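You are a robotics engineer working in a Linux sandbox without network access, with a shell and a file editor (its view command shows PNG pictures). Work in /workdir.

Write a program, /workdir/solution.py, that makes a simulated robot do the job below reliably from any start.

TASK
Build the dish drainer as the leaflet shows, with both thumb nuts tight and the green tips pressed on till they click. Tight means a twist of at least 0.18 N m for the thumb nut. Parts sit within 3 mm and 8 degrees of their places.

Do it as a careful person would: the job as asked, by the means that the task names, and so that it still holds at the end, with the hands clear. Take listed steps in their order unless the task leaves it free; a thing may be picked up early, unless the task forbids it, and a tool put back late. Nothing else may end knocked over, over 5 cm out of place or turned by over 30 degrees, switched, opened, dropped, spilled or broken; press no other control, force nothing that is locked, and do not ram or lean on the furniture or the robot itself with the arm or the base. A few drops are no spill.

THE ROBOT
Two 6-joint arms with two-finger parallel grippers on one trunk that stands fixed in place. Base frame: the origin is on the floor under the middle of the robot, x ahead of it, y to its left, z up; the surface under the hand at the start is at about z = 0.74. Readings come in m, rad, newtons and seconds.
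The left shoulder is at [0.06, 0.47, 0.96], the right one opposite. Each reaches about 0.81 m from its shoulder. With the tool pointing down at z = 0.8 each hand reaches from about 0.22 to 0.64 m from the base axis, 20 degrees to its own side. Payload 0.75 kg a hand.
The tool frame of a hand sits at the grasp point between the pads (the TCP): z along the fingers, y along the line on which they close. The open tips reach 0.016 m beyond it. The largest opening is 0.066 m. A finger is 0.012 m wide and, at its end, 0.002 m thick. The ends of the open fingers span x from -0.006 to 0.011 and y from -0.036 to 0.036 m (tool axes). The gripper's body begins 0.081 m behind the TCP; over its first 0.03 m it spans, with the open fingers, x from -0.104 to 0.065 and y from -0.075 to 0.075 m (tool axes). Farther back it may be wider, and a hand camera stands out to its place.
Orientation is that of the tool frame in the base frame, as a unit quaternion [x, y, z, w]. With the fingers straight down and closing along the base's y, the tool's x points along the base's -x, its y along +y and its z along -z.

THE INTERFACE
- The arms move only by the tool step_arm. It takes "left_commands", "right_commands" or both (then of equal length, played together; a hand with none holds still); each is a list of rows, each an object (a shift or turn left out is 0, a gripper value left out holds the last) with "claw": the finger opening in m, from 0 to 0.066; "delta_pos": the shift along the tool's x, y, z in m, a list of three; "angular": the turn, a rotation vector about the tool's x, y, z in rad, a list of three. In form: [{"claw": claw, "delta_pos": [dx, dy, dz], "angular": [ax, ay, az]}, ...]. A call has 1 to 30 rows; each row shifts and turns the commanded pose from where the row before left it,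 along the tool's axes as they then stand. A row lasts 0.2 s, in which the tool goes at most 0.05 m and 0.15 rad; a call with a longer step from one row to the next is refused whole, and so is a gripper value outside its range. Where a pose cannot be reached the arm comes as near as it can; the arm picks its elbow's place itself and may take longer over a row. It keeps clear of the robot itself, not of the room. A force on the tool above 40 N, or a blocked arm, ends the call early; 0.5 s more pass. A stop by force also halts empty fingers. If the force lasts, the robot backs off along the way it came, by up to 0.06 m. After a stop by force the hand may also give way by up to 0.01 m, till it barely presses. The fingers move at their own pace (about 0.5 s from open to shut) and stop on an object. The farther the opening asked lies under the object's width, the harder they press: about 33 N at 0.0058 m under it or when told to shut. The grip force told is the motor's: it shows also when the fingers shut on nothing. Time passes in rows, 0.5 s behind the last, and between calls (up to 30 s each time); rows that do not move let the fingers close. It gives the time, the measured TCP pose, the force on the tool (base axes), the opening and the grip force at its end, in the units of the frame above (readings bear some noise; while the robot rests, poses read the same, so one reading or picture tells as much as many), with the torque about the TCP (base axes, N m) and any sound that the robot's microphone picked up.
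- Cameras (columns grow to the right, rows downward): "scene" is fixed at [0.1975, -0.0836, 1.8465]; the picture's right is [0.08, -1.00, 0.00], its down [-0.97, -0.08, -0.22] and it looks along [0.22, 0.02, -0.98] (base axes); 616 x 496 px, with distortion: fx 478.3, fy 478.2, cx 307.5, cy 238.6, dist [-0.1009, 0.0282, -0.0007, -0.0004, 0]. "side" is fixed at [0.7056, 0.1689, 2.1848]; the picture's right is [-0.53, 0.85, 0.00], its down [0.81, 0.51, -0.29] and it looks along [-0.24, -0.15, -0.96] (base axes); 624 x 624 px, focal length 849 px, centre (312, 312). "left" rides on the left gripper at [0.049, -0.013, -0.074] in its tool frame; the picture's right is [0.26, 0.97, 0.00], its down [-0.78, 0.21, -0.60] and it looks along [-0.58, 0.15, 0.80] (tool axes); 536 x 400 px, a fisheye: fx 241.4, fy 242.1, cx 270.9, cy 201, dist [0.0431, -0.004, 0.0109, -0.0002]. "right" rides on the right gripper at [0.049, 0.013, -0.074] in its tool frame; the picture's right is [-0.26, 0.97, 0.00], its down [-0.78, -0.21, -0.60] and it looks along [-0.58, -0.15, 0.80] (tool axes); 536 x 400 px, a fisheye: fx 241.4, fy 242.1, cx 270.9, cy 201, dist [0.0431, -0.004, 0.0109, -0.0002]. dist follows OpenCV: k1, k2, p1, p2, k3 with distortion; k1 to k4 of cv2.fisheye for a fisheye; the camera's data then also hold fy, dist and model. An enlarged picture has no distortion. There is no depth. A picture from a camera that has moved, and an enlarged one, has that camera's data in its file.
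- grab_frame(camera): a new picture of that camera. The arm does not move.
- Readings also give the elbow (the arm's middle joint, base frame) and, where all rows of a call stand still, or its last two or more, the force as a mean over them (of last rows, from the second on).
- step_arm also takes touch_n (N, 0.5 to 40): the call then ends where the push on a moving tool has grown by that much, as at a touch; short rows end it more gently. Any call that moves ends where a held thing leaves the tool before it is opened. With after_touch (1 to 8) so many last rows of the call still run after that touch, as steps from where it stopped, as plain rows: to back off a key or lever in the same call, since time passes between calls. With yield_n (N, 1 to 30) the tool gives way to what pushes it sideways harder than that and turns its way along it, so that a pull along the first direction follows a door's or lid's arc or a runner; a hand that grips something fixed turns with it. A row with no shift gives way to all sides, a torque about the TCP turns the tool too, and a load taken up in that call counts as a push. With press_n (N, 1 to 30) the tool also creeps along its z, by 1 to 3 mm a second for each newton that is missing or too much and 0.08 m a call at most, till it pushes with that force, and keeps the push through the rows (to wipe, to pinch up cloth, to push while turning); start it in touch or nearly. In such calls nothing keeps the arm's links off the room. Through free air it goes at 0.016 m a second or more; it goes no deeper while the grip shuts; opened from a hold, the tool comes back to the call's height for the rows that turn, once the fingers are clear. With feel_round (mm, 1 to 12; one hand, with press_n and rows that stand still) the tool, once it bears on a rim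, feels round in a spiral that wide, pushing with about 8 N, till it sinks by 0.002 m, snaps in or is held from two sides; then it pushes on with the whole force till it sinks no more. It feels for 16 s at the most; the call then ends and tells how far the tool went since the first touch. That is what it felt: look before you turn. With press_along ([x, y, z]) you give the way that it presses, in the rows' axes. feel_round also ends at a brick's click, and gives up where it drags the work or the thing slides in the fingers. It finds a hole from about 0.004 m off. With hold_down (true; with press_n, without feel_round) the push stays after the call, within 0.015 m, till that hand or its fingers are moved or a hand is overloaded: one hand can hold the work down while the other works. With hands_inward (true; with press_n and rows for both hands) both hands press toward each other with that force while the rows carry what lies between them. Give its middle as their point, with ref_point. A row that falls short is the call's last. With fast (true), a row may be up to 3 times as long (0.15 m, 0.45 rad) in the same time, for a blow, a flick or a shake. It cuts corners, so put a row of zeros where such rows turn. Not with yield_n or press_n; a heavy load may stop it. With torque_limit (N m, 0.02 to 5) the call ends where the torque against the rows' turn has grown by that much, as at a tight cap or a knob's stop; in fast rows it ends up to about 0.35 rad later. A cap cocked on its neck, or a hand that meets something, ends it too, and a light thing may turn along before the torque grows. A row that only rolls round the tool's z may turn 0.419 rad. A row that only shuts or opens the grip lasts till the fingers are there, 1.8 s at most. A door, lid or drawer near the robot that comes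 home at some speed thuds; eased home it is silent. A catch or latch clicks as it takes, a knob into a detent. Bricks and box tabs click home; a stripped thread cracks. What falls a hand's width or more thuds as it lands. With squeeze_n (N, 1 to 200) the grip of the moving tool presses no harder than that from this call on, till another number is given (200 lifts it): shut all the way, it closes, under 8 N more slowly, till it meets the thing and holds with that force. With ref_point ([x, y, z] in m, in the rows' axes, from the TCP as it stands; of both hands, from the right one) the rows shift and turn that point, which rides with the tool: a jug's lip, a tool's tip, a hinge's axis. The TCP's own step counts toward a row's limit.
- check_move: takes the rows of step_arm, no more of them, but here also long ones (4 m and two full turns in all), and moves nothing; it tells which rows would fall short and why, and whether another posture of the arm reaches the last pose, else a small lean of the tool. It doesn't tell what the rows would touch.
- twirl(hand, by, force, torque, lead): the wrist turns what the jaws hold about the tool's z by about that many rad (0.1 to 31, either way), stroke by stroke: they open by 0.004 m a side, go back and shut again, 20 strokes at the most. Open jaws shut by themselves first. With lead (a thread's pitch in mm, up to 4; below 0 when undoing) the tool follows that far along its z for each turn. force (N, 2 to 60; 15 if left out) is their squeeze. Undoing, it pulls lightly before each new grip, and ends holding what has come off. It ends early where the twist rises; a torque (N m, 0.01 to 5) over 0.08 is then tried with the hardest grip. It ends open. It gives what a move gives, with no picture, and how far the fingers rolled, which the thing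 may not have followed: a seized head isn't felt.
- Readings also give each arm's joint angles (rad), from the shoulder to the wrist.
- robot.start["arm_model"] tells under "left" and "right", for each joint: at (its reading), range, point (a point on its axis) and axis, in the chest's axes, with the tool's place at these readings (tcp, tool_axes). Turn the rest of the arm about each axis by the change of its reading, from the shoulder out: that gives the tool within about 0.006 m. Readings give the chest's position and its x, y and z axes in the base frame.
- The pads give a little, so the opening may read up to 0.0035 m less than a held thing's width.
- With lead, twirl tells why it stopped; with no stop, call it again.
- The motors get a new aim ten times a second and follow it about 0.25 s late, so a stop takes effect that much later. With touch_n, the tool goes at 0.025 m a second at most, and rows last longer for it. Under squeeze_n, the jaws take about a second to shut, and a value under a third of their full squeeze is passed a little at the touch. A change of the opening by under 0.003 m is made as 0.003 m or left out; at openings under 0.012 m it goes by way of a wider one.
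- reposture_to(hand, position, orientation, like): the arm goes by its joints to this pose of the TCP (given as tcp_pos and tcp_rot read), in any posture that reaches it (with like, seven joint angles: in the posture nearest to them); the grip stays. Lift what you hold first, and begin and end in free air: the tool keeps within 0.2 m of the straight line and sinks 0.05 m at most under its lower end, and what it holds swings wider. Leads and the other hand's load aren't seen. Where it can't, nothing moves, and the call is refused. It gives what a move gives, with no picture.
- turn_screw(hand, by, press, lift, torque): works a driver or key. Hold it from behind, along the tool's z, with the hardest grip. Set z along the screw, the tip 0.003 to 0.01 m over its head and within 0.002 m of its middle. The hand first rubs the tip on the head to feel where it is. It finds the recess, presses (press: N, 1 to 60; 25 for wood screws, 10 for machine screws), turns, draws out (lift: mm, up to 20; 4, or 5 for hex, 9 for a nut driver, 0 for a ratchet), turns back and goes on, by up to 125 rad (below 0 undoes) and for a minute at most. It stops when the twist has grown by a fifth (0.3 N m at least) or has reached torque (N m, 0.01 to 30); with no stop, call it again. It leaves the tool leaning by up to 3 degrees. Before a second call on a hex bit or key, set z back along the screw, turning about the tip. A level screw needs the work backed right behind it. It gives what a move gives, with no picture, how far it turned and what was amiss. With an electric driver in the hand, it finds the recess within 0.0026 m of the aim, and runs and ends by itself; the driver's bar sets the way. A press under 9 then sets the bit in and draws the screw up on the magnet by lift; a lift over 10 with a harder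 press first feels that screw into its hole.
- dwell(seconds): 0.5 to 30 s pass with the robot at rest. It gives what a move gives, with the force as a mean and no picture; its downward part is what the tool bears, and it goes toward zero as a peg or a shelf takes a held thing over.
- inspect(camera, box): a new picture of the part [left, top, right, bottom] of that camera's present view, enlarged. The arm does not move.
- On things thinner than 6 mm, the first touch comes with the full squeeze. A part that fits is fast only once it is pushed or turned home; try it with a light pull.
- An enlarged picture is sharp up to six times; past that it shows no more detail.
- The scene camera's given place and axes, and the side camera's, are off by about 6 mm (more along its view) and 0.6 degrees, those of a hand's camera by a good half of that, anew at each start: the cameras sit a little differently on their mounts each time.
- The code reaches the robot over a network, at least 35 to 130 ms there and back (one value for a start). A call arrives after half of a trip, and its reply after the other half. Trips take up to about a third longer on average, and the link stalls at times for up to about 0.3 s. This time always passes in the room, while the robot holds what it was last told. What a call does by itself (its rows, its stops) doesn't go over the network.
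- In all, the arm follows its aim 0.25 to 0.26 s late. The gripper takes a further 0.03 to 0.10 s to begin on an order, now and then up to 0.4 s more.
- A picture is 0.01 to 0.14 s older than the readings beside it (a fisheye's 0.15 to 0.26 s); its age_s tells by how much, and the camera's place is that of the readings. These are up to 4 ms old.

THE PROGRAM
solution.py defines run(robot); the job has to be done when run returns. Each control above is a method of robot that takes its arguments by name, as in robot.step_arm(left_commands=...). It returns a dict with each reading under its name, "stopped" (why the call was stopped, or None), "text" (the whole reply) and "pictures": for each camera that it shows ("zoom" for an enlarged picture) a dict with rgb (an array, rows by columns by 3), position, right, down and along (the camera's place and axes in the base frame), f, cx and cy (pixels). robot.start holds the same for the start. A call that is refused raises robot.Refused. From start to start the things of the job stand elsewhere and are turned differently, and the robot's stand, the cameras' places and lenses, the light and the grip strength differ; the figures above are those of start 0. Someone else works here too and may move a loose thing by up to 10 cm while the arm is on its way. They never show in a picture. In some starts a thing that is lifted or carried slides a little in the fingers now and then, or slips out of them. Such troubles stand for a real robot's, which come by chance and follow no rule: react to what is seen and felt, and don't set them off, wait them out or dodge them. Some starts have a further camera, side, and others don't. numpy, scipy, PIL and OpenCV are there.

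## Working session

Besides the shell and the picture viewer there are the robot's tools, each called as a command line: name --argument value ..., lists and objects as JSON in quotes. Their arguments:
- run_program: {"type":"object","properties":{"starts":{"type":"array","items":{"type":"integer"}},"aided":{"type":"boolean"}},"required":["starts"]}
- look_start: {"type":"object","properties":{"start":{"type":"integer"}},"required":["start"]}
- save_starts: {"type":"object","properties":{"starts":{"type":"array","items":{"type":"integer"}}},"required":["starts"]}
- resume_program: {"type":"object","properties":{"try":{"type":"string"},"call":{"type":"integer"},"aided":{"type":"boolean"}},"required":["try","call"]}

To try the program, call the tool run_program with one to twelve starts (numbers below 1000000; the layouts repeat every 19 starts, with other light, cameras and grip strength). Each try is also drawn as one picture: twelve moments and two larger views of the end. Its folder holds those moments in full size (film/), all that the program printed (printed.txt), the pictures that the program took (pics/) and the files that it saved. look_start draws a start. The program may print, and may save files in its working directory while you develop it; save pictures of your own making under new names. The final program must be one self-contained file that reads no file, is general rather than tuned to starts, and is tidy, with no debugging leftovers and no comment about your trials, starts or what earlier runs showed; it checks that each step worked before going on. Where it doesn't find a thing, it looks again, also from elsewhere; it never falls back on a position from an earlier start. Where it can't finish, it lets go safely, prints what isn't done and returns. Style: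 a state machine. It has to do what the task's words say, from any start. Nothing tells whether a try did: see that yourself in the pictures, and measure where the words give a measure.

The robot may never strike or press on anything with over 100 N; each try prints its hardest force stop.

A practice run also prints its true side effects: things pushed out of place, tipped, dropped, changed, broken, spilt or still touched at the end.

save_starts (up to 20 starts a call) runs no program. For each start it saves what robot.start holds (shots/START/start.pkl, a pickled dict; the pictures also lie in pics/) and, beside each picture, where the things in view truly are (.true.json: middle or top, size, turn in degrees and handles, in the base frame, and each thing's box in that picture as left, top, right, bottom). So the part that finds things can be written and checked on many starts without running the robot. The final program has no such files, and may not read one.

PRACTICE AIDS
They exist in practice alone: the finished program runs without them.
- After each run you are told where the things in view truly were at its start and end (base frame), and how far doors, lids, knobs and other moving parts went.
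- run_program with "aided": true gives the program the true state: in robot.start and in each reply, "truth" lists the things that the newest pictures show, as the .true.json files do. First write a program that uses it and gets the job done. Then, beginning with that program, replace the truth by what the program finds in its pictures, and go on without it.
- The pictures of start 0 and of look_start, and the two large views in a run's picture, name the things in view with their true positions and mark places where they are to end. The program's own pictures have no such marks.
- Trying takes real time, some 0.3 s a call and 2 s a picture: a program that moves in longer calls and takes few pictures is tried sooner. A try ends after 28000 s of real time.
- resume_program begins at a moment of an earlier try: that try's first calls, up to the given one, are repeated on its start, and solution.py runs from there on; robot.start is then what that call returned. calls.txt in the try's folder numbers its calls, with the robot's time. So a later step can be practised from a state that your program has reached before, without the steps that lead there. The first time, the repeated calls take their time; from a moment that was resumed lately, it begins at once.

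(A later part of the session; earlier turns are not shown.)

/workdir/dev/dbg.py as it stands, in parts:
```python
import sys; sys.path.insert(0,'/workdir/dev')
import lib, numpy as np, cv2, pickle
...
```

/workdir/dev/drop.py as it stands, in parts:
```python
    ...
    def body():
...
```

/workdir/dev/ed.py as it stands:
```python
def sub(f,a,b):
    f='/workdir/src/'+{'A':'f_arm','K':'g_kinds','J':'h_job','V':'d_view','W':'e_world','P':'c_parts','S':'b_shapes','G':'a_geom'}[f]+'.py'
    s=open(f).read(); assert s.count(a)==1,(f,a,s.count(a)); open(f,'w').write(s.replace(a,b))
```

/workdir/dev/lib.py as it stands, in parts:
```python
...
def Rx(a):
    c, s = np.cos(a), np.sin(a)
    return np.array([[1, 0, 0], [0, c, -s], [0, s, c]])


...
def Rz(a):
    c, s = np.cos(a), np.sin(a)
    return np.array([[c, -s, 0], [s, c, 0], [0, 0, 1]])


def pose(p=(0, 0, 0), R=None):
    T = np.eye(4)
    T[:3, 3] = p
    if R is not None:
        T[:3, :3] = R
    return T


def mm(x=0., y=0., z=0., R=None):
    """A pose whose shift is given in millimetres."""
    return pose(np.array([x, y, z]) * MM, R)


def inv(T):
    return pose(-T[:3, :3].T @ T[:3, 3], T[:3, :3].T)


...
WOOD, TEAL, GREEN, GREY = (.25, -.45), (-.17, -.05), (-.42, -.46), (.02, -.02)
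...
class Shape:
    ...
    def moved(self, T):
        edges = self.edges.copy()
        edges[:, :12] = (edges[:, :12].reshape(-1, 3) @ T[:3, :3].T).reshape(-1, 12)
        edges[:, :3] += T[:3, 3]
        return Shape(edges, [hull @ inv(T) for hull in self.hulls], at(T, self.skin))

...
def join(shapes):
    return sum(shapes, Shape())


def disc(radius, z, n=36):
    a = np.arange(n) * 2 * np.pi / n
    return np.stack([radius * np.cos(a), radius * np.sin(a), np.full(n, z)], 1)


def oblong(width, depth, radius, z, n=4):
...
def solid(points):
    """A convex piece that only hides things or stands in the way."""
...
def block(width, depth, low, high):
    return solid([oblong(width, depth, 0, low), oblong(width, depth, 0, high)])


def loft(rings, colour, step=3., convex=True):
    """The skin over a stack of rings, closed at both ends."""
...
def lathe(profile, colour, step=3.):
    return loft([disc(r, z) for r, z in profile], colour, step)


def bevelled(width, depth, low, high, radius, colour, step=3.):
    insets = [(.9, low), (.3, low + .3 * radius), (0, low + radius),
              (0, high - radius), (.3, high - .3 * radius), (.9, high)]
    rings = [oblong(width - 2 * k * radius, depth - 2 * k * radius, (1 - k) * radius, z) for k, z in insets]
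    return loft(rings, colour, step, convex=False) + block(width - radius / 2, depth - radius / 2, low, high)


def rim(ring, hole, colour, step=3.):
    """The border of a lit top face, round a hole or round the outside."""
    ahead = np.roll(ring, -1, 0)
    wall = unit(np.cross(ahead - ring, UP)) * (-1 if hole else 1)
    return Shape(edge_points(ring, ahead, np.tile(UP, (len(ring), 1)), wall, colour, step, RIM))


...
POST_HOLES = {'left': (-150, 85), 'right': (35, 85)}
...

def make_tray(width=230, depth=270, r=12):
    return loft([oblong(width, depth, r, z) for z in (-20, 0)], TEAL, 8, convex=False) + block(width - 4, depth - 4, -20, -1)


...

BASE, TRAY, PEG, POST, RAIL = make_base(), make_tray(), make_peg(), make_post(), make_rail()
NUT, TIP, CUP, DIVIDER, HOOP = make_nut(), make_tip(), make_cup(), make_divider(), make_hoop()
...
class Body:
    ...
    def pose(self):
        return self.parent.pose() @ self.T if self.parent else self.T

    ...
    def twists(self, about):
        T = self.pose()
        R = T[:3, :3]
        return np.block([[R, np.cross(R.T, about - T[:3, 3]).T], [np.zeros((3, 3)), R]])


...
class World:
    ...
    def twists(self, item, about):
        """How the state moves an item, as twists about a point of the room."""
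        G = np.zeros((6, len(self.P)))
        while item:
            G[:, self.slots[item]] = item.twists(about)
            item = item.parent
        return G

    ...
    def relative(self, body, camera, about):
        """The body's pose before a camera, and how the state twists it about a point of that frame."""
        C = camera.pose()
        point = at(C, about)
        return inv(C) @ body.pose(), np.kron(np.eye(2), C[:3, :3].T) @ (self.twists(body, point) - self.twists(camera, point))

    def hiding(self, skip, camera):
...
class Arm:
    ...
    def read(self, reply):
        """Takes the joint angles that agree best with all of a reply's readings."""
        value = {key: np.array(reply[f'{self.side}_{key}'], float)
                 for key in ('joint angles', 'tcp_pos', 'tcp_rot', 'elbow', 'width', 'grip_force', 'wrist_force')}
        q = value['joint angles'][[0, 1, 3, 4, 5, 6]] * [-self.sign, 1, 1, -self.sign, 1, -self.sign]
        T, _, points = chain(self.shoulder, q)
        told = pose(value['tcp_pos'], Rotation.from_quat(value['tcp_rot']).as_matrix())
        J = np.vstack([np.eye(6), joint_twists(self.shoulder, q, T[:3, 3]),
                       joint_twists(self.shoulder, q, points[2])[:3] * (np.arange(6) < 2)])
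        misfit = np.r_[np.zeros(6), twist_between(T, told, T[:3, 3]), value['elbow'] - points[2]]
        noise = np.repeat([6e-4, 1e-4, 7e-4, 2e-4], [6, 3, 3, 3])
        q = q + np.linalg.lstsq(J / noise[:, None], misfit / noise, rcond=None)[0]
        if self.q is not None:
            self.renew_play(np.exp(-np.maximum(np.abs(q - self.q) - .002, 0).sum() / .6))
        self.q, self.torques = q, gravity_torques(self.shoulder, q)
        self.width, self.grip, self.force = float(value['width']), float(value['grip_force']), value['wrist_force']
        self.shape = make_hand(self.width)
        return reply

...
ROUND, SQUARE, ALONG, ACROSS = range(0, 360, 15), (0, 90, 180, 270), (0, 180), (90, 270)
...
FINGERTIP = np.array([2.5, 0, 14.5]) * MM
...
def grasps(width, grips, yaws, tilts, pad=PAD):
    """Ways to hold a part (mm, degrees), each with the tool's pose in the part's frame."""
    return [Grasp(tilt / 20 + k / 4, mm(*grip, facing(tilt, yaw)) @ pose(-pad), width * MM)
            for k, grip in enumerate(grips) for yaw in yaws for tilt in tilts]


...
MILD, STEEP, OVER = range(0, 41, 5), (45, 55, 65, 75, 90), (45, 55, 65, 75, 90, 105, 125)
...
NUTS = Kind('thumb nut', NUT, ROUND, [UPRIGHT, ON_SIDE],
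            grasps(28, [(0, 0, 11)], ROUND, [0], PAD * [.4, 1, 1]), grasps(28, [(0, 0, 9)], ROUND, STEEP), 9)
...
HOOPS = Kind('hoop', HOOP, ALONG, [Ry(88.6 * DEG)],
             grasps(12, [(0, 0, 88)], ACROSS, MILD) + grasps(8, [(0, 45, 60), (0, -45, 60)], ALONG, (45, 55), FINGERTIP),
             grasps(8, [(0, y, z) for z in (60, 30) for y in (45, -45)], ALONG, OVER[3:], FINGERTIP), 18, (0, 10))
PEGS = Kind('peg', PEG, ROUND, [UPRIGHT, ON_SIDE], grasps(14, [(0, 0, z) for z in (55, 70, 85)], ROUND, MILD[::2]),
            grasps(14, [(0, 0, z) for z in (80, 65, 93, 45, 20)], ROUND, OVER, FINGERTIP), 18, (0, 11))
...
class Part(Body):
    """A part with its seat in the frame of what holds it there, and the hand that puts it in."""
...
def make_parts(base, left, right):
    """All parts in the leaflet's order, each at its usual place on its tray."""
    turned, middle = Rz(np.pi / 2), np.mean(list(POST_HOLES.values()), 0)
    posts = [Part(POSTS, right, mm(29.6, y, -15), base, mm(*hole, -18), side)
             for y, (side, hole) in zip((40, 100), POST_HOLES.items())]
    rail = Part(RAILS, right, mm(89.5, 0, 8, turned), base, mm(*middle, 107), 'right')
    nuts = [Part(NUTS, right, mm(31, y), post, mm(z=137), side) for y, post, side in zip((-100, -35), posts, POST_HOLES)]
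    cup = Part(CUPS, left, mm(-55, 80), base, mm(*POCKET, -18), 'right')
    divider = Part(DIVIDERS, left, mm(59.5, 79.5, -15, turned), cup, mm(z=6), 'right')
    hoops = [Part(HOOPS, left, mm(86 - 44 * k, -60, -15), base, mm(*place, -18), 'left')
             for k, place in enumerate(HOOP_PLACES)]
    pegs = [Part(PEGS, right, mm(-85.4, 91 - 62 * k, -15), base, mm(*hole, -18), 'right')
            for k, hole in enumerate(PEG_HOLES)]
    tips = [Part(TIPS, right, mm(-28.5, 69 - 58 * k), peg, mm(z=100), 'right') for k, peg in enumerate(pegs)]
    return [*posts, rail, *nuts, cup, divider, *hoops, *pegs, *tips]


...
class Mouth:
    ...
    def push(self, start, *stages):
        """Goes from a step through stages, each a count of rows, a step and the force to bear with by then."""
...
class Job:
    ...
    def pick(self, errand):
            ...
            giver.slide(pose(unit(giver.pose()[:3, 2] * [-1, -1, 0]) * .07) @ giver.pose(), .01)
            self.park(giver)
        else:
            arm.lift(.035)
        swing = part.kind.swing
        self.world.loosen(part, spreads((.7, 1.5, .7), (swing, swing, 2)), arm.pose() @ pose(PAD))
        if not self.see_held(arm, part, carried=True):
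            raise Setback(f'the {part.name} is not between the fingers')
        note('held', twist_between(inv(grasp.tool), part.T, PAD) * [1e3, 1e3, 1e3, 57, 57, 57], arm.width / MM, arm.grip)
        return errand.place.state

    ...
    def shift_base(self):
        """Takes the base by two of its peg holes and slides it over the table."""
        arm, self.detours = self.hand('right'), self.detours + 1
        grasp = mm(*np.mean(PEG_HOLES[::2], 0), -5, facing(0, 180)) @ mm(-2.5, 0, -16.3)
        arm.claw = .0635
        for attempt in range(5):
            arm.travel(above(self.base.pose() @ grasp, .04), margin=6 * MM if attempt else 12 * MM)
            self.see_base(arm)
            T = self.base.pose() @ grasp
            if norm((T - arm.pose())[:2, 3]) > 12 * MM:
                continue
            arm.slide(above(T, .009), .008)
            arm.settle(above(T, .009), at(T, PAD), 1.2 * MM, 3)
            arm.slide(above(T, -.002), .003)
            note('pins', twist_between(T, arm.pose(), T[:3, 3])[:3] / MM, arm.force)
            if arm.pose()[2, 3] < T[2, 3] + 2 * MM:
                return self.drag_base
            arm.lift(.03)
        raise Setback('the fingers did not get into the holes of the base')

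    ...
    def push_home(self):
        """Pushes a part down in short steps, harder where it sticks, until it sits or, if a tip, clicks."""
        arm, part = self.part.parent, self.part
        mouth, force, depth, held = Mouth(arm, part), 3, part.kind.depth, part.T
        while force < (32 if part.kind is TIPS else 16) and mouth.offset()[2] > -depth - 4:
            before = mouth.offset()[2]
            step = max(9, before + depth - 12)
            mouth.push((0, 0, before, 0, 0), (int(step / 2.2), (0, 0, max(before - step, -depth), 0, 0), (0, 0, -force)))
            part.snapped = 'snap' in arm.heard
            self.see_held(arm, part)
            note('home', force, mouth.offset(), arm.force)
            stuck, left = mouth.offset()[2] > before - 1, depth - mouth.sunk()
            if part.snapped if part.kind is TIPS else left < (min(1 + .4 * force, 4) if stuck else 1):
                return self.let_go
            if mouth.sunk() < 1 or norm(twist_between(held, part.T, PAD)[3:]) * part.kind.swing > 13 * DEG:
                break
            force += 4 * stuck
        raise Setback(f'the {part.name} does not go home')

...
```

```bash
cd /workdir; python3 - <<'E'
import sys; sys.path.insert(0,'/workdir/dev')
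from ed import sub
sub('A','''        self.width, self.grip, self.force = float(value['width']), float(value['grip_force']), value['wrist_force']
''','''        self.width = float(value['width'])
''')
sub('A','''        value = {key: np.array(reply[f'{self.side}_{key}'], float)
                 for key in ('joint angles', 'tcp_pos', 'tcp_rot', 'elbow', 'width', 'grip_force', 'wrist_force')}
''','''        value = {key: np.array(reply[f'{self.side}_{key}'], float)
                 for key in ('joint angles', 'tcp_pos', 'tcp_rot', 'elbow', 'width')}
''')
s=open('src/h_job.py').read().replace(', arm.force','').replace(', arm.grip)',')'); open('src/h_job.py','w').write(s)
s=open('src/c_parts.py').read()
a=s.index('def make_tray'); b=s.index('BASE, TRAY, PEG')
s=s[:a]+'''def make_tray(width=230, depth=270):
    outside = loft([oblong(width, depth, 12, z) for z in (-20, 0)], TEAL, 8, convex=False)
    return outside + block(width - 4, depth - 4, -20, -1)


def make_peg(radius=7, shoulder=100, neck=4, top=112):
    return lathe([(radius, 0), (radius, shoulder)], WOOD, 4) + lathe([(neck, shoulder), (neck, top)], WOOD)


def make_post(width=14, shoulder=125, stud=3, top=146):
    return bevelled(width, width, 0, shoulder, 1, WOOD, 4) + lathe([(stud, shoulder), (stud, top)], GREY)


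def make_rail(length=215, width=24, height=12):
    bar = loft([oblong(length, width, 5.5, z) for z in (0, height)], WOOD, 5)
    return bar + join(rim(disc(4.1, height, 16) + (x, 0, 0), True, WOOD, 1.5) for x in (-92.5, 92.5))


def make_nut():
    return lathe([(14, 0), (14, 16.2), (12.2, 18)], GREY)


def make_tip():
    return lathe([(10.45, 0), (10.5, 12.7), (9.5, 19), (5, 23)], GREEN, 2)


def make_cup(width=75.8, depth=55.8, height=80, wall=2.8):
    outside = loft([oblong(width, depth, .6, z) for z in (0, height)], GREEN, 5)
    return outside + rim(oblong(width - 2 * wall, depth - 2 * wall, 0, height), True, GREEN, 5)


def make_divider(shoulder=84, top=100):
    plate = loft([oblong(3.8, 48.6, 0, z) for z in (0, shoulder)], GREY, 4)
    return plate + bevelled(12, 36, shoulder, top, 2.7, GREY)


def make_hoop(radius=4, half=45, bar=88.3, bend=18, sleeve=44):
    arc = np.linspace(0, np.pi / 2, 6)
    path = [(-half, 0, 0)] + [(bend * (1 - np.cos(a)) - half, bar - bend * (1 - np.sin(a)), a) for a in arc]
    path.append((-sleeve / 2, bar, np.pi / 2))
    tube = loft([disc(radius, 0, 24) @ Rx(-a).T + (0, y, z) for y, z, a in path], GREY, 4, convex=False)
    tube += block(1.6 * radius, 1.6 * radius, 0, bar - bend).moved(mm(y=-half))
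    tube += solid([(x, y, z) for x in (-radius, radius) for y, z, _ in path[1:]])
    return tube + tube.moved(mm(R=Rz(np.pi))) + bevelled(12, sleeve, bar - 8, bar + 8, 2.6, GREEN)


'''+s[b:]
s='# ---------------------------------------------------------------- the parts (mm)\n\n'+s
open('src/c_parts.py','w').write(s)
sub('W','''        return inv(C) @ body.pose(), np.kron(np.eye(2), C[:3, :3].T) @ (self.twists(body, point) - self.twists(camera, point))
''','''        G = self.twists(body, point) - self.twists(camera, point)
        return inv(C) @ body.pose(), np.kron(np.eye(2), C[:3, :3].T) @ G
''')
sub('K','''             grasps(12, [(0, 0, 88)], ACROSS, MILD) + grasps(8, [(0, 45, 60), (0, -45, 60)], ALONG, (45, 55), FINGERTIP),
''','''             grasps(12, [(0, 0, 88)], ACROSS, MILD)
             + grasps(8, [(0, y, 60) for y in (45, -45)], ALONG, (45, 55), FINGERTIP),
''')
sub('K','''    nuts = [Part(NUTS, right, mm(31, y), post, mm(z=137), side) for y, post, side in zip((-100, -35), posts, POST_HOLES)]
''','''    nuts = [Part(NUTS, right, mm(31, y), post, mm(z=137), post.side) for y, post in zip((-100, -35), posts)]
''')
sub('J','''            mouth.push((0, 0, before, 0, 0), (int(step / 2.2), (0, 0, max(before - step, -depth), 0, 0), (0, 0, -force)))
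''','''            after = max(before - step, -depth)
            mouth.push((0, 0, before, 0, 0), (int(step / 2.2), (0, 0, after, 0, 0), (0, 0, -force)))
''')
E
cp dev/lib.py /tmp/lib_prev.py; dev/build.sh; python3 dev/clean.py; python3 - <<'E'
import sys; sys.path[:0]=['/tmp','/workdir']
import lib_prev as a, solution as b, numpy as np
for n in 'BASE TRAY PEG POST RAIL NUT TIP CUP DIVIDER HOOP'.split():
    x,y=getattr(a,n),getattr(b,n); print(n,np.allclose(x.edges,y.edges),np.allclose(x.skin,y.skin),end='; ')
E
rm -rf __pycache__; sed -n 1,22p solution.py; grep -n -B3 -A3 '^# -----' solution.py | head -90; cp -r src dev/src_039
```

```text
built 1823 lines, import 0.5s
1805 lines; used once: ['__add__']
False ['open']
BASE True True; TRAY True True; PEG True True; POST True True; RAIL True True; NUT True True; TIP True True; CUP True True; DIVIDER True True; HOOP True True; """Builds the dish drainer with two arms.

The job is a state machine (class Job) that takes the parts in the leaflet's order: posts, rail, thumb nuts,
cup, divider, hoops, pegs and tips. Each part is found by fitting its model to the edges in the hand cameras'
pictures, is measured again between the fingers, is put in, and is seen to sit in its place before the next one
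is taken. One Kalman filter holds the poses of all things together with the errors of the arms' readings.
After a setback the hands back off, the part is looked for anew, and the work goes on from there.
"""

import collections
import functools
import itertools

import cv2
import numpy as np
from scipy.spatial import ConvexHull
from scipy.spatial.transform import Rotation

# ---------------------------------------------------------------- geometry

MM = 1e-3
DEG = np.pi / 180
16-from scipy.spatial import ConvexHull
17-from scipy.spatial.transform import Rotation
18-
19:# ---------------------------------------------------------------- geometry
20-
21-MM = 1e-3
22-DEG = np.pi / 180
--
104-    return [blend(A, B, (k + 1) / count) for k in range(count)]
105-
106-
107:# ---------------------------------------------------------------- shapes (mm)
108-
109-# Colours as (log red/green, log blue/green).
110-WOOD, TEAL, GREEN, GREY = (.25, -.45), (-.17, -.05), (-.42, -.46), (.02, -.02)
--
231-    return min(a.distance(at(T, b.skin)).min(), b.distance(at(inv(T), a.skin)).min())
232-
233-
234:# ---------------------------------------------------------------- the parts (mm)
235-
236-# The boards' frames lie in their top faces: x to the robot's right, y away from it.
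237-POST_HOLES = {'left': (-150, 85), 'right': (35, 85)}
--
299-NUT, TIP, CUP, DIVIDER, HOOP = make_nut(), make_tip(), make_cup(), make_divider(), make_hoop()
300-
301-
302:# ---------------------------------------------------------------- pictures
303-
304-def camera_pose(picture):
305-    u, _, vt = np.linalg.svd(np.array([picture[k] for k in ('right', 'down', 'along')], float).T)
--
472-    return max(fits, key=lambda fit: fit[2] - .001 * fit[0] @ firmness @ fit[0])
473-
474-
475:# ---------------------------------------------------------------- the arms' kinematics
476-
477-UPPER_ARM, FOREARM, HAND = np.array([.05955, 0, .3]), .3, .1998
478-JOINT_LOW = np.array([-3., -1.75, .42, -3., -1.75, -3.])
--
521-               for mass, centre, joints in links)
522-
523-
524:# ---------------------------------------------------------------- where everything is
525-
526-def spreads(shift, turn):
527-    """Standard deviations of a pose, from millimetres and degrees."""
--
670-        return True
671-
672-
673:# ---------------------------------------------------------------- the arms
674-
675-class Setback(Exception):
676-    """A step did not work out."""
--
930-        return View(self.robot.inspect(camera=self.side, box=box)['pictures']['zoom'], self.camera)
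931-
932-
933:# ---------------------------------------------------------------- how each kind of part is handled
934-
935-def above(T, height):
936-    return pose(UP * height) @ T
--
1193-        return self.arm.follow(path, [(step[5:] @ self.axes(), self.entry()[:3, 3]) for step in steps])
1194-
1195-
1196:# ---------------------------------------------------------------- the job
1197-
1198-TABLE = .74
1199-STROKE = 2.6        # half of the wrist's turn in one stroke on a nut
```

run_program --starts '[52,53,54,55,56,57,58,59,60,61,62,63]'

```text
start 52: the program ran to its end; ended at 1293 s after 776 calls; force stops 0; side effects: none; picture: runs/039_start52/film.png
truly, at the start (base frame, m): dish drainer base middle [0.481, 0.002, 0.752], turned -97.0 degrees; plate hoop middle [0.476, 0.426, 0.793], turned -92.0 degrees; plate hoop middle [0.474, 0.382, 0.793], turned -92.0 degrees; plate hoop middle [0.473, 0.338, 0.793], turned -92.0 degrees; plate hoop middle [0.471, 0.294, 0.793], turned -92.0 degrees; plate hoop middle [0.47, 0.25, 0.793], turned -92.0 degrees; bottle peg middle [0.438, -0.239, 0.801], turned -89.0 degrees; bottle peg middle [0.5, -0.237, 0.801], turned -89.0 degrees; bottle peg middle [0.562, -0.236, 0.801], turned -89.0 degrees; bottle peg middle [0.624, -0.234, 0.801], turned -89.0 degrees; rail post middle [0.636, -0.349, 0.818], turned -89.0 degrees; rail post middle [0.576, -0.35, 0.818], turned -89.0 degrees; cloth rail middle [0.538, -0.411, 0.774], turned 1.0 degrees; cutlery cup middle [0.615, 0.386, 0.8], turned -92.0 degrees; cup divider middle [0.608, 0.271, 0.795], turned -2.0 degrees; peg tip middle [0.43, -0.296, 0.771], turned -89.0 degrees
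truly, at the end (base frame, m): dish drainer base middle [0.483, -0.002, 0.752], turned -98.0 degrees; plate hoop middle [0.472, 0.145, 0.795], turned -98.0 degrees; plate hoop middle [0.467, 0.111, 0.795], turned -98.0 degrees; plate hoop middle [0.463, 0.076, 0.795], turned -98.0 degrees; plate hoop middle [0.458, 0.041, 0.795], turned -98.0 degrees; plate hoop middle [0.453, 0.007, 0.795], turned -98.0 degrees; bottle peg middle [0.383, -0.12, 0.803], turned -70.0 degrees; bottle peg middle [0.395, -0.04, 0.803], turned -69.0 degrees; bottle peg middle [0.45, -0.129, 0.803], turned -70.0 degrees; bottle peg middle [0.461, -0.05, 0.803], turned -97.0 degrees; rail post middle [0.562, -0.049, 0.82], turned -11.0 degrees; rail post middle [0.587, 0.135, 0.82], turned 80.0 degrees; cloth rail middle [0.575, 0.043, 0.878], turned 82.0 degrees; cutlery cup middle [0.531, -0.126, 0.787], turned -98.0 degrees; cup divider middle [0.531, -0.126, 0.802], turned -98.0 degrees; peg tip middle [0.383, -0.12, 0.859], turned -68.0 degrees
The dish drainer is built.

start 53: the program ran to its end; ended at 1332 s after 789 calls; force stops 0; side effects: none; picture: runs/039_start53/film.png
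truly, at the start (base frame, m): dish drainer base middle [0.517, -0.037, 0.752], turned -88.0 degrees; plate hoop middle [0.418, 0.365, 0.793], turned -90.0 degrees; plate hoop middle [0.418, 0.321, 0.793], turned -90.0 degrees; plate hoop middle [0.418, 0.277, 0.793], turned -90.0 degrees; plate hoop middle [0.418, 0.233, 0.793], turned -90.0 degrees; plate hoop middle [0.418, 0.189, 0.793], turned -90.0 degrees; bottle peg middle [0.374, -0.288, 0.801], turned -88.0 degrees; bottle peg middle [0.436, -0.286, 0.801], turned -88.0 degrees; bottle peg middle [0.498, -0.284, 0.801], turned -88.0 degrees; bottle peg middle [0.56, -0.282, 0.801], turned -88.0 degrees; rail post middle [0.572, -0.397, 0.818], turned -88.0 degrees; rail post middle [0.512, -0.399, 0.818], turned -88.0 degrees; cloth rail middle [0.474, -0.46, 0.774], turned 2.0 degrees; cutlery cup middle [0.558, 0.33, 0.8], turned -90.0 degrees; cup divider middle [0.555, 0.215, 0.795], turned 0.0 degrees; peg tip middle [0.365, -0.345, 0.771], turned -88.0 degrees
truly, at the end (base frame, m): dish drainer base middle [0.518, -0.041, 0.752], turned -88.0 degrees; plate hoop middle [0.482, 0.103, 0.795], turned -88.0 degrees; plate hoop middle [0.484, 0.068, 0.795], turned -88.0 degrees; plate hoop middle [0.485, 0.033, 0.795], turned -88.0 degrees; plate hoop middle [0.486, -0.002, 0.795], turned -88.0 degrees; plate hoop middle [0.488, -0.037, 0.795], turned -88.0 degrees; bottle peg middle [0.442, -0.173, 0.803], turned -75.0 degrees; bottle peg middle [0.439, -0.094, 0.803], turned -75.0 degrees; bottle peg middle [0.508, -0.171, 0.803], turned -92.0 degrees; bottle peg middle [0.506, -0.091, 0.803], turned -56.0 degrees; rail post middle [0.605, -0.072, 0.82], turned 2.0 degrees; rail post middle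 [0.598, 0.112, 0.82], turned 90.0 degrees; cloth rail middle [0.602, 0.02, 0.878], turned 93.0 degrees; cutlery cup middle [0.588, -0.153, 0.787], turned -88.0 degrees; cup divider middle [0.587, -0.153, 0.802], turned -88.0 degrees; peg tip middle [0.442, -0.173, 0.858], turned -69.0 degrees
The dish drainer is built.

start 54: the program ran to its end; ended at 1438 s after 849 calls; force stops 0; side effects: none; picture: runs/039_start54/film.png
truly, at the start (base frame, m): dish drainer base middle [0.402, 0.003, 0.752], turned -97.0 degrees; plate hoop middle [0.368, 0.415, 0.793], turned -90.0 degrees; plate hoop middle [0.368, 0.371, 0.793], turned -90.0 degrees; plate hoop middle [0.368, 0.327, 0.793], turned -90.0 degrees; plate hoop middle [0.368, 0.283, 0.793], turned -90.0 degrees; plate hoop middle [0.368, 0.239, 0.793], turned -90.0 degrees; bottle peg middle [0.328, -0.24, 0.801], turned -90.0 degrees; bottle peg middle [0.39, -0.24, 0.801], turned -90.0 degrees; bottle peg middle [0.452, -0.239, 0.801], turned -90.0 degrees; bottle peg middle [0.514, -0.239, 0.801], turned -90.0 degrees; rail post middle [0.524, -0.354, 0.818], turned -90.0 degrees; rail post middle [0.464, -0.354, 0.818], turned -90.0 degrees; cloth rail middle [0.425, -0.414, 0.774], turned 0.0 degrees; cutlery cup middle [0.508, 0.38, 0.8], turned -90.0 degrees; cup divider middle [0.505, 0.265, 0.795], turned 0.0 degrees; peg tip middle [0.319, -0.297, 0.771], turned -90.0 degrees
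truly, at the end (base frame, m): dish drainer base middle [0.399, 0.004, 0.752], turned -97.0 degrees; plate hoop middle [0.386, 0.152, 0.795], turned -97.0 degrees; plate hoop middle [0.382, 0.117, 0.795], turned -97.0 degrees; plate hoop middle [0.377, 0.083, 0.795], turned -97.0 degrees; plate hoop middle [0.373, 0.048, 0.795], turned -97.0 degrees; plate hoop middle [0.369, 0.013, 0.795], turned -97.0 degrees; bottle peg middle [0.301, -0.114, 0.803], turned -83.0 degrees; bottle peg middle [0.311, -0.035, 0.803], turned -68.0 degrees; bottle peg middle [0.368, -0.122, 0.803], turned -68.0 degrees; bottle peg middle [0.378, -0.043, 0.803], turned -70.0 degrees; rail post middle [0.479, -0.041, 0.82], turned -9.0 degrees; rail post middle [0.501, 0.143, 0.82], turned 81.0 degrees; cloth rail middle [0.489, 0.051, 0.878], turned 83.0 degrees; cutlery cup middle [0.449, -0.118, 0.787], turned -97.0 degrees; cup divider middle [0.449, -0.119, 0.802], turned -97.0 degrees; peg tip middle [0.301, -0.114, 0.859], turned -69.0 degrees
Setback in fetch: the thumb nut is not where it was
Setback in check: the hoop is 2.2 mm and 2 degrees off its place
The dish drainer is built.

start 55: the program ran to its end; ended at 1365 s after 799 calls; force stops 0; side effects: none; picture: runs/039_start55/film.png
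truly, at the start (base frame, m): dish drainer base middle [0.415, -0.054, 0.752], turned -89.0 degrees; plate hoop middle [0.38, 0.361, 0.793], turned -91.0 degrees; plate hoop middle [0.38, 0.317, 0.793], turned -91.0 degrees; plate hoop middle [0.379, 0.273, 0.793], turned -91.0 degrees; plate hoop middle [0.378, 0.229, 0.793], turned -91.0 degrees; plate hoop middle [0.377, 0.185, 0.793], turned -91.0 degrees; bottle peg middle [0.323, -0.313, 0.801], turned -82.0 degrees; bottle peg middle [0.384, -0.304, 0.801], turned -82.0 degrees; bottle peg middle [0.445, -0.295, 0.801], turned -82.0 degrees; bottle peg middle [0.507, -0.286, 0.801], turned -82.0 degrees; rail post middle [0.532, -0.399, 0.818], turned -82.0 degrees; rail post middle [0.473, -0.407, 0.818], turned -82.0 degrees; cloth rail middle [0.442, -0.473, 0.774], turned 8.0 degrees; cutlery cup middle [0.52, 0.324, 0.8], turned -91.0 degrees; cup divider middle [0.515, 0.209, 0.795], turned -1.0 degrees; peg tip middle [0.321, -0.371, 0.771], turned -82.0 degrees
truly, at the end (base frame, m): dish drainer base middle [0.41, -0.051, 0.752], turned -88.0 degrees; plate hoop middle [0.375, 0.093, 0.795], turned -88.0 degrees; plate hoop middle [0.376, 0.058, 0.795], turned -88.0 degrees; plate hoop middle [0.377, 0.023, 0.795], turned -88.0 degrees; plate hoop middle [0.378, -0.012, 0.795], turned -88.0 degrees; plate hoop middle [0.38, -0.047, 0.795], turned -88.0 degrees; bottle peg middle [0.333, -0.184, 0.803], turned -56.0 degrees; bottle peg middle [0.33, -0.104, 0.803], turned -56.0 degrees; bottle peg middle [0.4, -0.182, 0.803], turned -56.0 degrees; bottle peg middle [0.397, -0.102, 0.803], turned -42.0 degrees; rail post middle [0.496, -0.084, 0.82], turned -1.0 degrees; rail post middle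 [0.491, 0.101, 0.82], turned 89.0 degrees; cloth rail middle [0.495, 0.009, 0.878], turned 92.0 degrees; cutlery cup middle [0.479, -0.164, 0.787], turned -88.0 degrees; cup divider middle [0.478, -0.164, 0.802], turned -88.0 degrees; peg tip middle [0.333, -0.184, 0.859], turned -59.0 degrees
Setback in check: the hoop is 2.3 mm and 3 degrees off its place
The dish drainer is built.

start 56: the program ran to its end; ended at 1385 s after 846 calls; force stops 0; side effects: none; picture: runs/039_start56/film.png
truly, at the start (base frame, m): dish drainer base middle [0.5, -0.042, 0.752], turned -98.0 degrees; plate hoop middle [0.428, 0.369, 0.793], turned -92.0 degrees; plate hoop middle [0.427, 0.325, 0.793], turned -92.0 degrees; plate hoop middle [0.426, 0.281, 0.793], turned -92.0 degrees; plate hoop middle [0.425, 0.237, 0.793], turned -92.0 degrees; plate hoop middle [0.423, 0.193, 0.793], turned -92.0 degrees; bottle peg middle [0.388, -0.295, 0.801], turned -91.0 degrees; bottle peg middle [0.45, -0.295, 0.801], turned -91.0 degrees; bottle peg middle [0.512, -0.296, 0.801], turned -91.0 degrees; bottle peg middle [0.574, -0.297, 0.801], turned -91.0 degrees; rail post middle [0.582, -0.412, 0.818], turned -91.0 degrees; rail post middle [0.522, -0.411, 0.818], turned -91.0 degrees; cloth rail middle [0.481, -0.471, 0.774], turned -1.0 degrees; cutlery cup middle [0.567, 0.33, 0.8], turned -92.0 degrees; cup divider middle [0.561, 0.216, 0.795], turned -2.0 degrees; peg tip middle [0.378, -0.352, 0.771], turned -91.0 degrees
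truly, at the end (base frame, m): dish drainer base middle [0.497, -0.035, 0.752], turned -97.0 degrees; plate hoop middle [0.484, 0.113, 0.795], turned -97.0 degrees; plate hoop middle [0.48, 0.078, 0.795], turned -97.0 degrees; plate hoop middle [0.475, 0.043, 0.795], turned -97.0 degrees; plate hoop middle [0.471, 0.009, 0.795], turned -97.0 degrees; plate hoop middle [0.467, -0.026, 0.795], turned -97.0 degrees; bottle peg middle [0.4, -0.154, 0.803], turned -68.0 degrees; bottle peg middle [0.41, -0.075, 0.803], turned -68.0 degrees; bottle peg middle [0.467, -0.162, 0.803], turned -84.0 degrees; bottle peg middle [0.476, -0.082, 0.803], turned -50.0 degrees; rail post middle [0.577, -0.08, 0.82], turned -10.0 degrees; rail post middle [0.599, 0.104, 0.82], turned 81.0 degrees; cloth rail middle [0.588, 0.013, 0.878], turned 84.0 degrees; cutlery cup middle [0.548, -0.156, 0.787], turned -97.0 degrees; cup divider middle [0.547, -0.157, 0.802], turned -97.0 degrees; peg tip middle [0.4, -0.154, 0.858], turned -68.0 degrees
Setback in fetch: stopped in row 6 (right hand): the held thing left the tool; the commanded pose is now the measured one
Setback in check: the hoop is 2.6 mm and 3 degrees off its place
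The dish drainer is built.

start 57: the program ran to its end; ended at 1377 s after 827 calls; force stops 0; side effects: none; picture: runs/039_start57/film.png
truly, at the start (base frame, m): dish drainer base middle [0.457, 0.007, 0.752], turned -87.0 degrees; plate hoop middle [0.418, 0.415, 0.793], turned -90.0 degrees; plate hoop middle [0.418, 0.371, 0.793], turned -90.0 degrees; plate hoop middle [0.418, 0.327, 0.793], turned -90.0 degrees; plate hoop middle [0.418, 0.283, 0.793], turned -90.0 degrees; plate hoop middle [0.418, 0.239, 0.793], turned -90.0 degrees; bottle peg middle [0.354, -0.245, 0.801], turned -88.0 degrees; bottle peg middle [0.416, -0.243, 0.801], turned -88.0 degrees; bottle peg middle [0.478, -0.24, 0.801], turned -88.0 degrees; bottle peg middle [0.54, -0.238, 0.801], turned -88.0 degrees; rail post middle [0.553, -0.352, 0.818], turned -88.0 degrees; rail post middle [0.493, -0.355, 0.818], turned -88.0 degrees; cloth rail middle [0.456, -0.416, 0.774], turned 2.0 degrees; cutlery cup middle [0.558, 0.38, 0.8], turned -90.0 degrees; cup divider middle [0.555, 0.265, 0.795], turned 0.0 degrees; peg tip middle [0.346, -0.303, 0.771], turned -88.0 degrees
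truly, at the end (base frame, m): dish drainer base middle [0.464, -0.004, 0.752], turned -90.0 degrees; plate hoop middle [0.433, 0.141, 0.795], turned -90.0 degrees; plate hoop middle [0.433, 0.106, 0.795], turned -90.0 degrees; plate hoop middle [0.433, 0.071, 0.795], turned -90.0 degrees; plate hoop middle [0.433, 0.036, 0.795], turned -90.0 degrees; plate hoop middle [0.433, 0.001, 0.795], turned -90.0 degrees; bottle peg middle [0.383, -0.134, 0.803], turned -78.0 degrees; bottle peg middle [0.382, -0.054, 0.803], turned -62.0 degrees; bottle peg middle [0.449, -0.133, 0.803], turned -80.0 degrees; bottle peg middle [0.449, -0.054, 0.803], turned -78.0 degrees; rail post middle [0.549, -0.039, 0.82], turned -3.0 degrees; rail post middle [0.549, 0.146, 0.82], turned 88.0 degrees; cloth rail middle [0.55, 0.054, 0.878], turned 90.0 degrees; cutlery cup middle [0.53, -0.119, 0.787], turned -90.0 degrees; cup divider middle [0.529, -0.12, 0.802], turned -90.0 degrees; peg tip middle [0.382, -0.134, 0.859], turned -75.0 degrees
Setback in check: the hoop is 2.4 mm and 2 degrees off its place
The dish drainer is built.

start 58: the program ran to its end; ended at 1304 s after 777 calls; force stops 0; side effects: none; picture: runs/039_start58/film.png
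truly, at the start (base frame, m): dish drainer base middle [0.4, 0.015, 0.752], turned -92.0 degrees; plate hoop middle [0.368, 0.415, 0.793], turned -90.0 degrees; plate hoop middle [0.368, 0.371, 0.793], turned -90.0 degrees; plate hoop middle [0.368, 0.327, 0.793], turned -90.0 degrees; plate hoop middle [0.368, 0.283, 0.793], turned -90.0 degrees; plate hoop middle [0.368, 0.239, 0.793], turned -90.0 degrees; bottle peg middle [0.335, -0.248, 0.801], turned -90.0 degrees; bottle peg middle [0.397, -0.248, 0.801], turned -90.0 degrees; bottle peg middle [0.459, -0.248, 0.801], turned -90.0 degrees; bottle peg middle [0.521, -0.247, 0.801], turned -90.0 degrees; rail post middle [0.53, -0.362, 0.818], turned -90.0 degrees; rail post middle [0.47, -0.363, 0.818], turned -90.0 degrees; cloth rail middle [0.43, -0.423, 0.774], turned 0.0 degrees; cutlery cup middle [0.508, 0.38, 0.8], turned -90.0 degrees; cup divider middle [0.505, 0.265, 0.795], turned 0.0 degrees; peg tip middle [0.325, -0.305, 0.771], turned -90.0 degrees
truly, at the end (base frame, m): dish drainer base middle [0.402, 0.014, 0.752], turned -93.0 degrees; plate hoop middle [0.38, 0.16, 0.795], turned -93.0 degrees; plate hoop middle [0.378, 0.126, 0.795], turned -93.0 degrees; plate hoop middle [0.376, 0.091, 0.795], turned -93.0 degrees; plate hoop middle [0.374, 0.056, 0.795], turned -93.0 degrees; plate hoop middle [0.372, 0.021, 0.795], turned -94.0 degrees; bottle peg middle [0.312, -0.111, 0.803], turned -81.0 degrees; bottle peg middle [0.317, -0.031, 0.803], turned -63.0 degrees; bottle peg middle [0.38, -0.115, 0.803], turned -66.0 degrees; bottle peg middle [0.384, -0.035, 0.803], turned -65.0 degrees; rail post middle [0.485, -0.026, 0.82], turned -7.0 degrees; rail post middle [0.495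, 0.159, 0.82], turned 84.0 degrees; cloth rail middle [0.491, 0.067, 0.878], turned 87.0 degrees; cutlery cup middle [0.461, -0.105, 0.787], turned -93.0 degrees; cup divider middle [0.46, -0.106, 0.802], turned -93.0 degrees; peg tip middle [0.312, -0.111, 0.859], turned -63.0 degrees
Setback in fetch: the thumb nut is not where it was
The dish drainer is built.

start 59: the program ran to its end; ended at 1376 s after 833 calls; force stops 0; side effects: none; picture: runs/039_start59/film.png
truly, at the start (base frame, m): dish drainer base middle [0.4, 0.008, 0.752], turned -83.0 degrees; plate hoop middle [0.381, 0.426, 0.793], turned -94.0 degrees; plate hoop middle [0.378, 0.382, 0.793], turned -94.0 degrees; plate hoop middle [0.375, 0.338, 0.793], turned -94.0 degrees; plate hoop middle [0.372, 0.294, 0.793], turned -94.0 degrees; plate hoop middle [0.369, 0.25, 0.793], turned -94.0 degrees; bottle peg middle [0.333, -0.23, 0.801], turned -90.0 degrees; bottle peg middle [0.395, -0.23, 0.801], turned -90.0 degrees; bottle peg middle [0.457, -0.23, 0.801], turned -90.0 degrees; bottle peg middle [0.519, -0.23, 0.801], turned -90.0 degrees; rail post middle [0.528, -0.345, 0.818], turned -90.0 degrees; rail post middle [0.468, -0.345, 0.818], turned -90.0 degrees; cloth rail middle [0.428, -0.405, 0.774], turned 0.0 degrees; cutlery cup middle [0.518, 0.382, 0.8], turned -94.0 degrees; cup divider middle [0.508, 0.267, 0.795], turned -4.0 degrees; peg tip middle [0.323, -0.287, 0.771], turned -90.0 degrees
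truly, at the end (base frame, m): dish drainer base middle [0.4, 0.008, 0.752], turned -84.0 degrees; plate hoop middle [0.355, 0.149, 0.795], turned -84.0 degrees; plate hoop middle [0.359, 0.115, 0.795], turned -84.0 degrees; plate hoop middle [0.362, 0.08, 0.795], turned -84.0 degrees; plate hoop middle [0.366, 0.045, 0.795], turned -84.0 degrees; plate hoop middle [0.369, 0.01, 0.795], turned -84.0 degrees; bottle peg middle [0.332, -0.129, 0.803], turned -83.0 degrees; bottle peg middle [0.324, -0.05, 0.803], turned -56.0 degrees; bottle peg middle [0.399, -0.122, 0.803], turned -71.0 degrees; bottle peg middle [0.39, -0.043, 0.803], turned -73.0 degrees; rail post middle [0.489, -0.018, 0.82], turned 4.0 degrees; rail post middle [0.469, 0.166, 0.82], turned 93.0 degrees; cloth rail middle [0.479, 0.074, 0.878], turned 96.0 degrees; cutlery cup middle [0.477, -0.099, 0.787], turned -84.0 degrees; cup divider middle [0.476, -0.1, 0.802], turned -84.0 degrees; peg tip middle [0.332, -0.129, 0.859], turned -44.0 degrees
Setback in check: the hoop is 2.9 mm and 3 degrees off its place
Setback in fetch: the tip is not where it was
The dish drainer is built.

start 60: the program ran to its end; ended at 1349 s after 815 calls; force stops 0; side effects: none; picture: runs/039_start60/film.png
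truly, at the start (base frame, m): dish drainer base middle [0.466, 0.003, 0.752], turned -91.0 degrees; plate hoop middle [0.368, 0.415, 0.793], turned -90.0 degrees; plate hoop middle [0.368, 0.371, 0.793], turned -90.0 degrees; plate hoop middle [0.368, 0.327, 0.793], turned -90.0 degrees; plate hoop middle [0.368, 0.283, 0.793], turned -90.0 degrees; plate hoop middle [0.368, 0.239, 0.793], turned -90.0 degrees; bottle peg middle [0.315, -0.236, 0.801], turned -94.0 degrees; bottle peg middle [0.377, -0.24, 0.801], turned -94.0 degrees; bottle peg middle [0.438, -0.244, 0.801], turned -94.0 degrees; bottle peg middle [0.5, -0.247, 0.801], turned -94.0 degrees; rail post middle [0.502, -0.363, 0.818], turned -94.0 degrees; rail post middle [0.442, -0.359, 0.818], turned -94.0 degrees; cloth rail middle [0.399, -0.416, 0.774], turned -4.0 degrees; cutlery cup middle [0.508, 0.38, 0.8], turned -90.0 degrees; cup divider middle [0.505, 0.265, 0.795], turned 0.0 degrees; peg tip middle [0.301, -0.292, 0.771], turned -94.0 degrees
truly, at the end (base frame, m): dish drainer base middle [0.466, -0.002, 0.752], turned -91.0 degrees; plate hoop middle [0.439, 0.144, 0.795], turned -91.0 degrees; plate hoop middle [0.438, 0.109, 0.795], turned -91.0 degrees; plate hoop middle [0.437, 0.074, 0.795], turned -91.0 degrees; plate hoop middle [0.436, 0.039, 0.795], turned -91.0 degrees; plate hoop middle [0.435, 0.004, 0.795], turned -91.0 degrees; bottle peg middle [0.382, -0.13, 0.803], turned -88.0 degrees; bottle peg middle [0.383, -0.05, 0.803], turned -77.0 degrees; bottle peg middle [0.448, -0.131, 0.803], turned -79.0 degrees; bottle peg middle [0.45, -0.051, 0.803], turned -78.0 degrees; rail post middle [0.55, -0.039, 0.82], turned -5.0 degrees; rail post middle [0.554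, 0.146, 0.82], turned 87.0 degrees; cloth rail middle [0.553, 0.054, 0.878], turned 89.0 degrees; cutlery cup middle [0.529, -0.118, 0.787], turned -91.0 degrees; cup divider middle [0.528, -0.118, 0.802], turned -92.0 degrees; peg tip middle [0.382, -0.13, 0.858], turned -88.0 degrees
Setback in lower_in: the tip did not find its seat
The dish drainer is built.

start 61: the program ran to its end; ended at 1385 s after 828 calls; force stops 0; side effects: none; picture: runs/039_start61/film.png
truly, at the start (base frame, m): dish drainer base middle [0.448, 0.014, 0.752], turned -93.0 degrees; plate hoop middle [0.383, 0.415, 0.793], turned -90.0 degrees; plate hoop middle [0.383, 0.371, 0.793], turned -90.0 degrees; plate hoop middle [0.383, 0.327, 0.793], turned -90.0 degrees; plate hoop middle [0.382, 0.283, 0.793], turned -90.0 degrees; plate hoop middle [0.382, 0.239, 0.793], turned -90.0 degrees; bottle peg middle [0.315, -0.242, 0.801], turned -88.0 degrees; bottle peg middle [0.377, -0.24, 0.801], turned -88.0 degrees; bottle peg middle [0.439, -0.238, 0.801], turned -88.0 degrees; bottle peg middle [0.501, -0.235, 0.801], turned -88.0 degrees; rail post middle [0.514, -0.35, 0.818], turned -88.0 degrees; rail post middle [0.454, -0.352, 0.818], turned -88.0 degrees; cloth rail middle [0.416, -0.414, 0.774], turned 2.0 degrees; cutlery cup middle [0.523, 0.38, 0.8], turned -90.0 degrees; cup divider middle [0.519, 0.265, 0.795], turned 0.0 degrees; peg tip middle [0.307, -0.3, 0.771], turned -88.0 degrees
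truly, at the end (base frame, m): dish drainer base middle [0.45, 0.011, 0.752], turned -94.0 degrees; plate hoop middle [0.429, 0.158, 0.795], turned -94.0 degrees; plate hoop middle [0.427, 0.123, 0.795], turned -94.0 degrees; plate hoop middle [0.424, 0.088, 0.795], turned -94.0 degrees; plate hoop middle [0.422, 0.053, 0.795], turned -94.0 degrees; plate hoop middle [0.42, 0.018, 0.795], turned -94.0 degrees; bottle peg middle [0.36, -0.113, 0.803], turned -80.0 degrees; bottle peg middle [0.365, -0.033, 0.803], turned -67.0 degrees; bottle peg middle [0.427, -0.118, 0.803], turned -79.0 degrees; bottle peg middle [0.432, -0.038, 0.803], turned -83.0 degrees; rail post middle [0.532, -0.03, 0.82], turned -7.0 degrees; rail post middle [0.545, 0.155, 0.82], turned 84.0 degrees; cloth rail middle [0.539, 0.063, 0.878], turned 86.0 degrees; cutlery cup middle [0.507, -0.108, 0.787], turned -94.0 degrees; cup divider middle [0.507, -0.109, 0.802], turned -94.0 degrees; peg tip middle [0.36, -0.113, 0.859], turned -63.0 degrees
Setback in lower_in: stopped in row 5 (right hand): the held thing left the tool; the commanded pose is now the measured one
Setback in lower_in: the rail did not find its seat
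The dish drainer is built.

start 62: the program ran to its end; ended at 1287 s after 770 calls; force stops 0; side effects: none; picture: runs/039_start62/film.png
truly, at the start (base frame, m): dish drainer base middle [0.45, 0.0, 0.752], turned -95.0 degrees; plate hoop middle [0.368, 0.415, 0.793], turned -90.0 degrees; plate hoop middle [0.368, 0.371, 0.793], turned -90.0 degrees; plate hoop middle [0.368, 0.327, 0.793], turned -90.0 degrees; plate hoop middle [0.368, 0.283, 0.793], turned -90.0 degrees; plate hoop middle [0.368, 0.239, 0.793], turned -90.0 degrees; bottle peg middle [0.333, -0.25, 0.801], turned -89.0 degrees; bottle peg middle [0.395, -0.25, 0.801], turned -89.0 degrees; bottle peg middle [0.457, -0.249, 0.801], turned -89.0 degrees; bottle peg middle [0.519, -0.248, 0.801], turned -89.0 degrees; rail post middle [0.53, -0.363, 0.818], turned -89.0 degrees; rail post middle [0.47, -0.364, 0.818], turned -89.0 degrees; cloth rail middle [0.431, -0.424, 0.774], turned 1.0 degrees; cutlery cup middle [0.508, 0.38, 0.8], turned -90.0 degrees; cup divider middle [0.505, 0.265, 0.795], turned 0.0 degrees; peg tip middle [0.324, -0.308, 0.771], turned -89.0 degrees
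truly, at the end (base frame, m): dish drainer base middle [0.45, -0.003, 0.752], turned -95.0 degrees; plate hoop middle [0.433, 0.144, 0.795], turned -95.0 degrees; plate hoop middle [0.429, 0.109, 0.795], turned -95.0 degrees; plate hoop middle [0.426, 0.074, 0.795], turned -95.0 degrees; plate hoop middle [0.423, 0.039, 0.795], turned -95.0 degrees; plate hoop middle [0.42, 0.004, 0.795], turned -95.0 degrees; bottle peg middle [0.357, -0.125, 0.803], turned -67.0 degrees; bottle peg middle [0.364, -0.046, 0.803], turned -68.0 degrees; bottle peg middle [0.424, -0.131, 0.803], turned -82.0 degrees; bottle peg middle [0.431, -0.052, 0.803], turned -67.0 degrees; rail post middle [0.532, -0.046, 0.82], turned -9.0 degrees; rail post middle [0.548, 0.138, 0.82], turned 82.0 degrees; cloth rail middle [0.541, 0.047, 0.878], turned 85.0 degrees; cutlery cup middle [0.505, -0.123, 0.787], turned -95.0 degrees; cup divider middle [0.504, -0.123, 0.802], turned -95.0 degrees; peg tip middle [0.357, -0.125, 0.859], turned -65.0 degrees
The dish drainer is built.

start 63: the program ran to its end; ended at 1349 s after 778 calls; force stops 0; side effects: none; picture: runs/039_start63/film.png
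truly, at the start (base frame, m): dish drainer base middle [0.443, -0.111, 0.752], turned -89.0 degrees; plate hoop middle [0.418, 0.319, 0.793], turned -87.0 degrees; plate hoop middle [0.42, 0.275, 0.793], turned -87.0 degrees; plate hoop middle [0.423, 0.231, 0.793], turned -87.0 degrees; plate hoop middle [0.425, 0.187, 0.793], turned -87.0 degrees; plate hoop middle [0.428, 0.143, 0.793], turned -87.0 degrees; bottle peg middle [0.377, -0.343, 0.801], turned -87.0 degrees; bottle peg middle [0.439, -0.34, 0.801], turned -87.0 degrees; bottle peg middle [0.501, -0.336, 0.801], turned -87.0 degrees; bottle peg middle [0.562, -0.333, 0.801], turned -87.0 degrees; rail post middle [0.578, -0.447, 0.818], turned -87.0 degrees; rail post middle [0.518, -0.45, 0.818], turned -87.0 degrees; cloth rail middle [0.481, -0.512, 0.774], turned 3.0 degrees; cutlery cup middle [0.56, 0.292, 0.8], turned -87.0 degrees; cup divider middle [0.563, 0.177, 0.795], turned 3.0 degrees; peg tip middle [0.37, -0.401, 0.771], turned -87.0 degrees
truly, at the end (base frame, m): dish drainer base middle [0.439, -0.102, 0.752], turned -88.0 degrees; plate hoop middle [0.403, 0.042, 0.795], turned -88.0 degrees; plate hoop middle [0.404, 0.007, 0.795], turned -88.0 degrees; plate hoop middle [0.406, -0.028, 0.795], turned -88.0 degrees; plate hoop middle [0.407, -0.063, 0.795], turned -88.0 degrees; plate hoop middle [0.409, -0.098, 0.795], turned -88.0 degrees; bottle peg middle [0.363, -0.235, 0.803], turned -55.0 degrees; bottle peg middle [0.36, -0.155, 0.803], turned -55.0 degrees; bottle peg middle [0.43, -0.232, 0.803], turned -71.0 degrees; bottle peg middle [0.427, -0.153, 0.803], turned -54.0 degrees; rail post middle [0.526, -0.134, 0.82], turned -91.0 degrees; rail post middle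 [0.518, 0.051, 0.82], turned 0.0 degrees; cloth rail middle [0.523, -0.041, 0.878], turned 92.0 degrees; cutlery cup middle [0.509, -0.215, 0.787], turned -88.0 degrees; cup divider middle [0.51, -0.215, 0.802], turned -88.0 degrees; peg tip middle [0.363, -0.235, 0.859], turned -58.0 degrees
The dish drainer is built.
```

```bash
cd /workdir; cp solution.py dev/solution_039.py; ls runs/039_start61 runs/039_start61/film; cat runs/039_start61/printed.txt; tail -3 runs/039_start61/calls.txt; python3 -c "
from PIL import Image; import glob
print([(f.split('/')[-1],Image.open(f).size) for f in sorted(glob.glob('runs/039_start61/film/*.png'))][-4:])"
```

```text
runs/039_start61:
calls.txt
film
film.png
pics
printed.txt
solution.py

runs/039_start61/film:
00_0s.png
01_45s.png
02_99s.png
03_142s.png
04_225s.png
05_311s.png
06_481s.png
07_663s.png
08_823s.png
09_963s.png
10_1186s.png
11_1385s.png
Setback in lower_in: stopped in row 5 (right hand): the held thing left the tool; the commanded pose is now the measured one
Setback in lower_in: the rail did not find its seat
The dish drainer is built.
826 1379.1 s inspect
827 1381.0 s step_arm
828 1385.2 s step_arm
[('08_823s.png', (640, 400)), ('09_963s.png', (640, 400)), ('10_1186s.png', (640, 400)), ('11_1385s.png', (640, 400))]
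```

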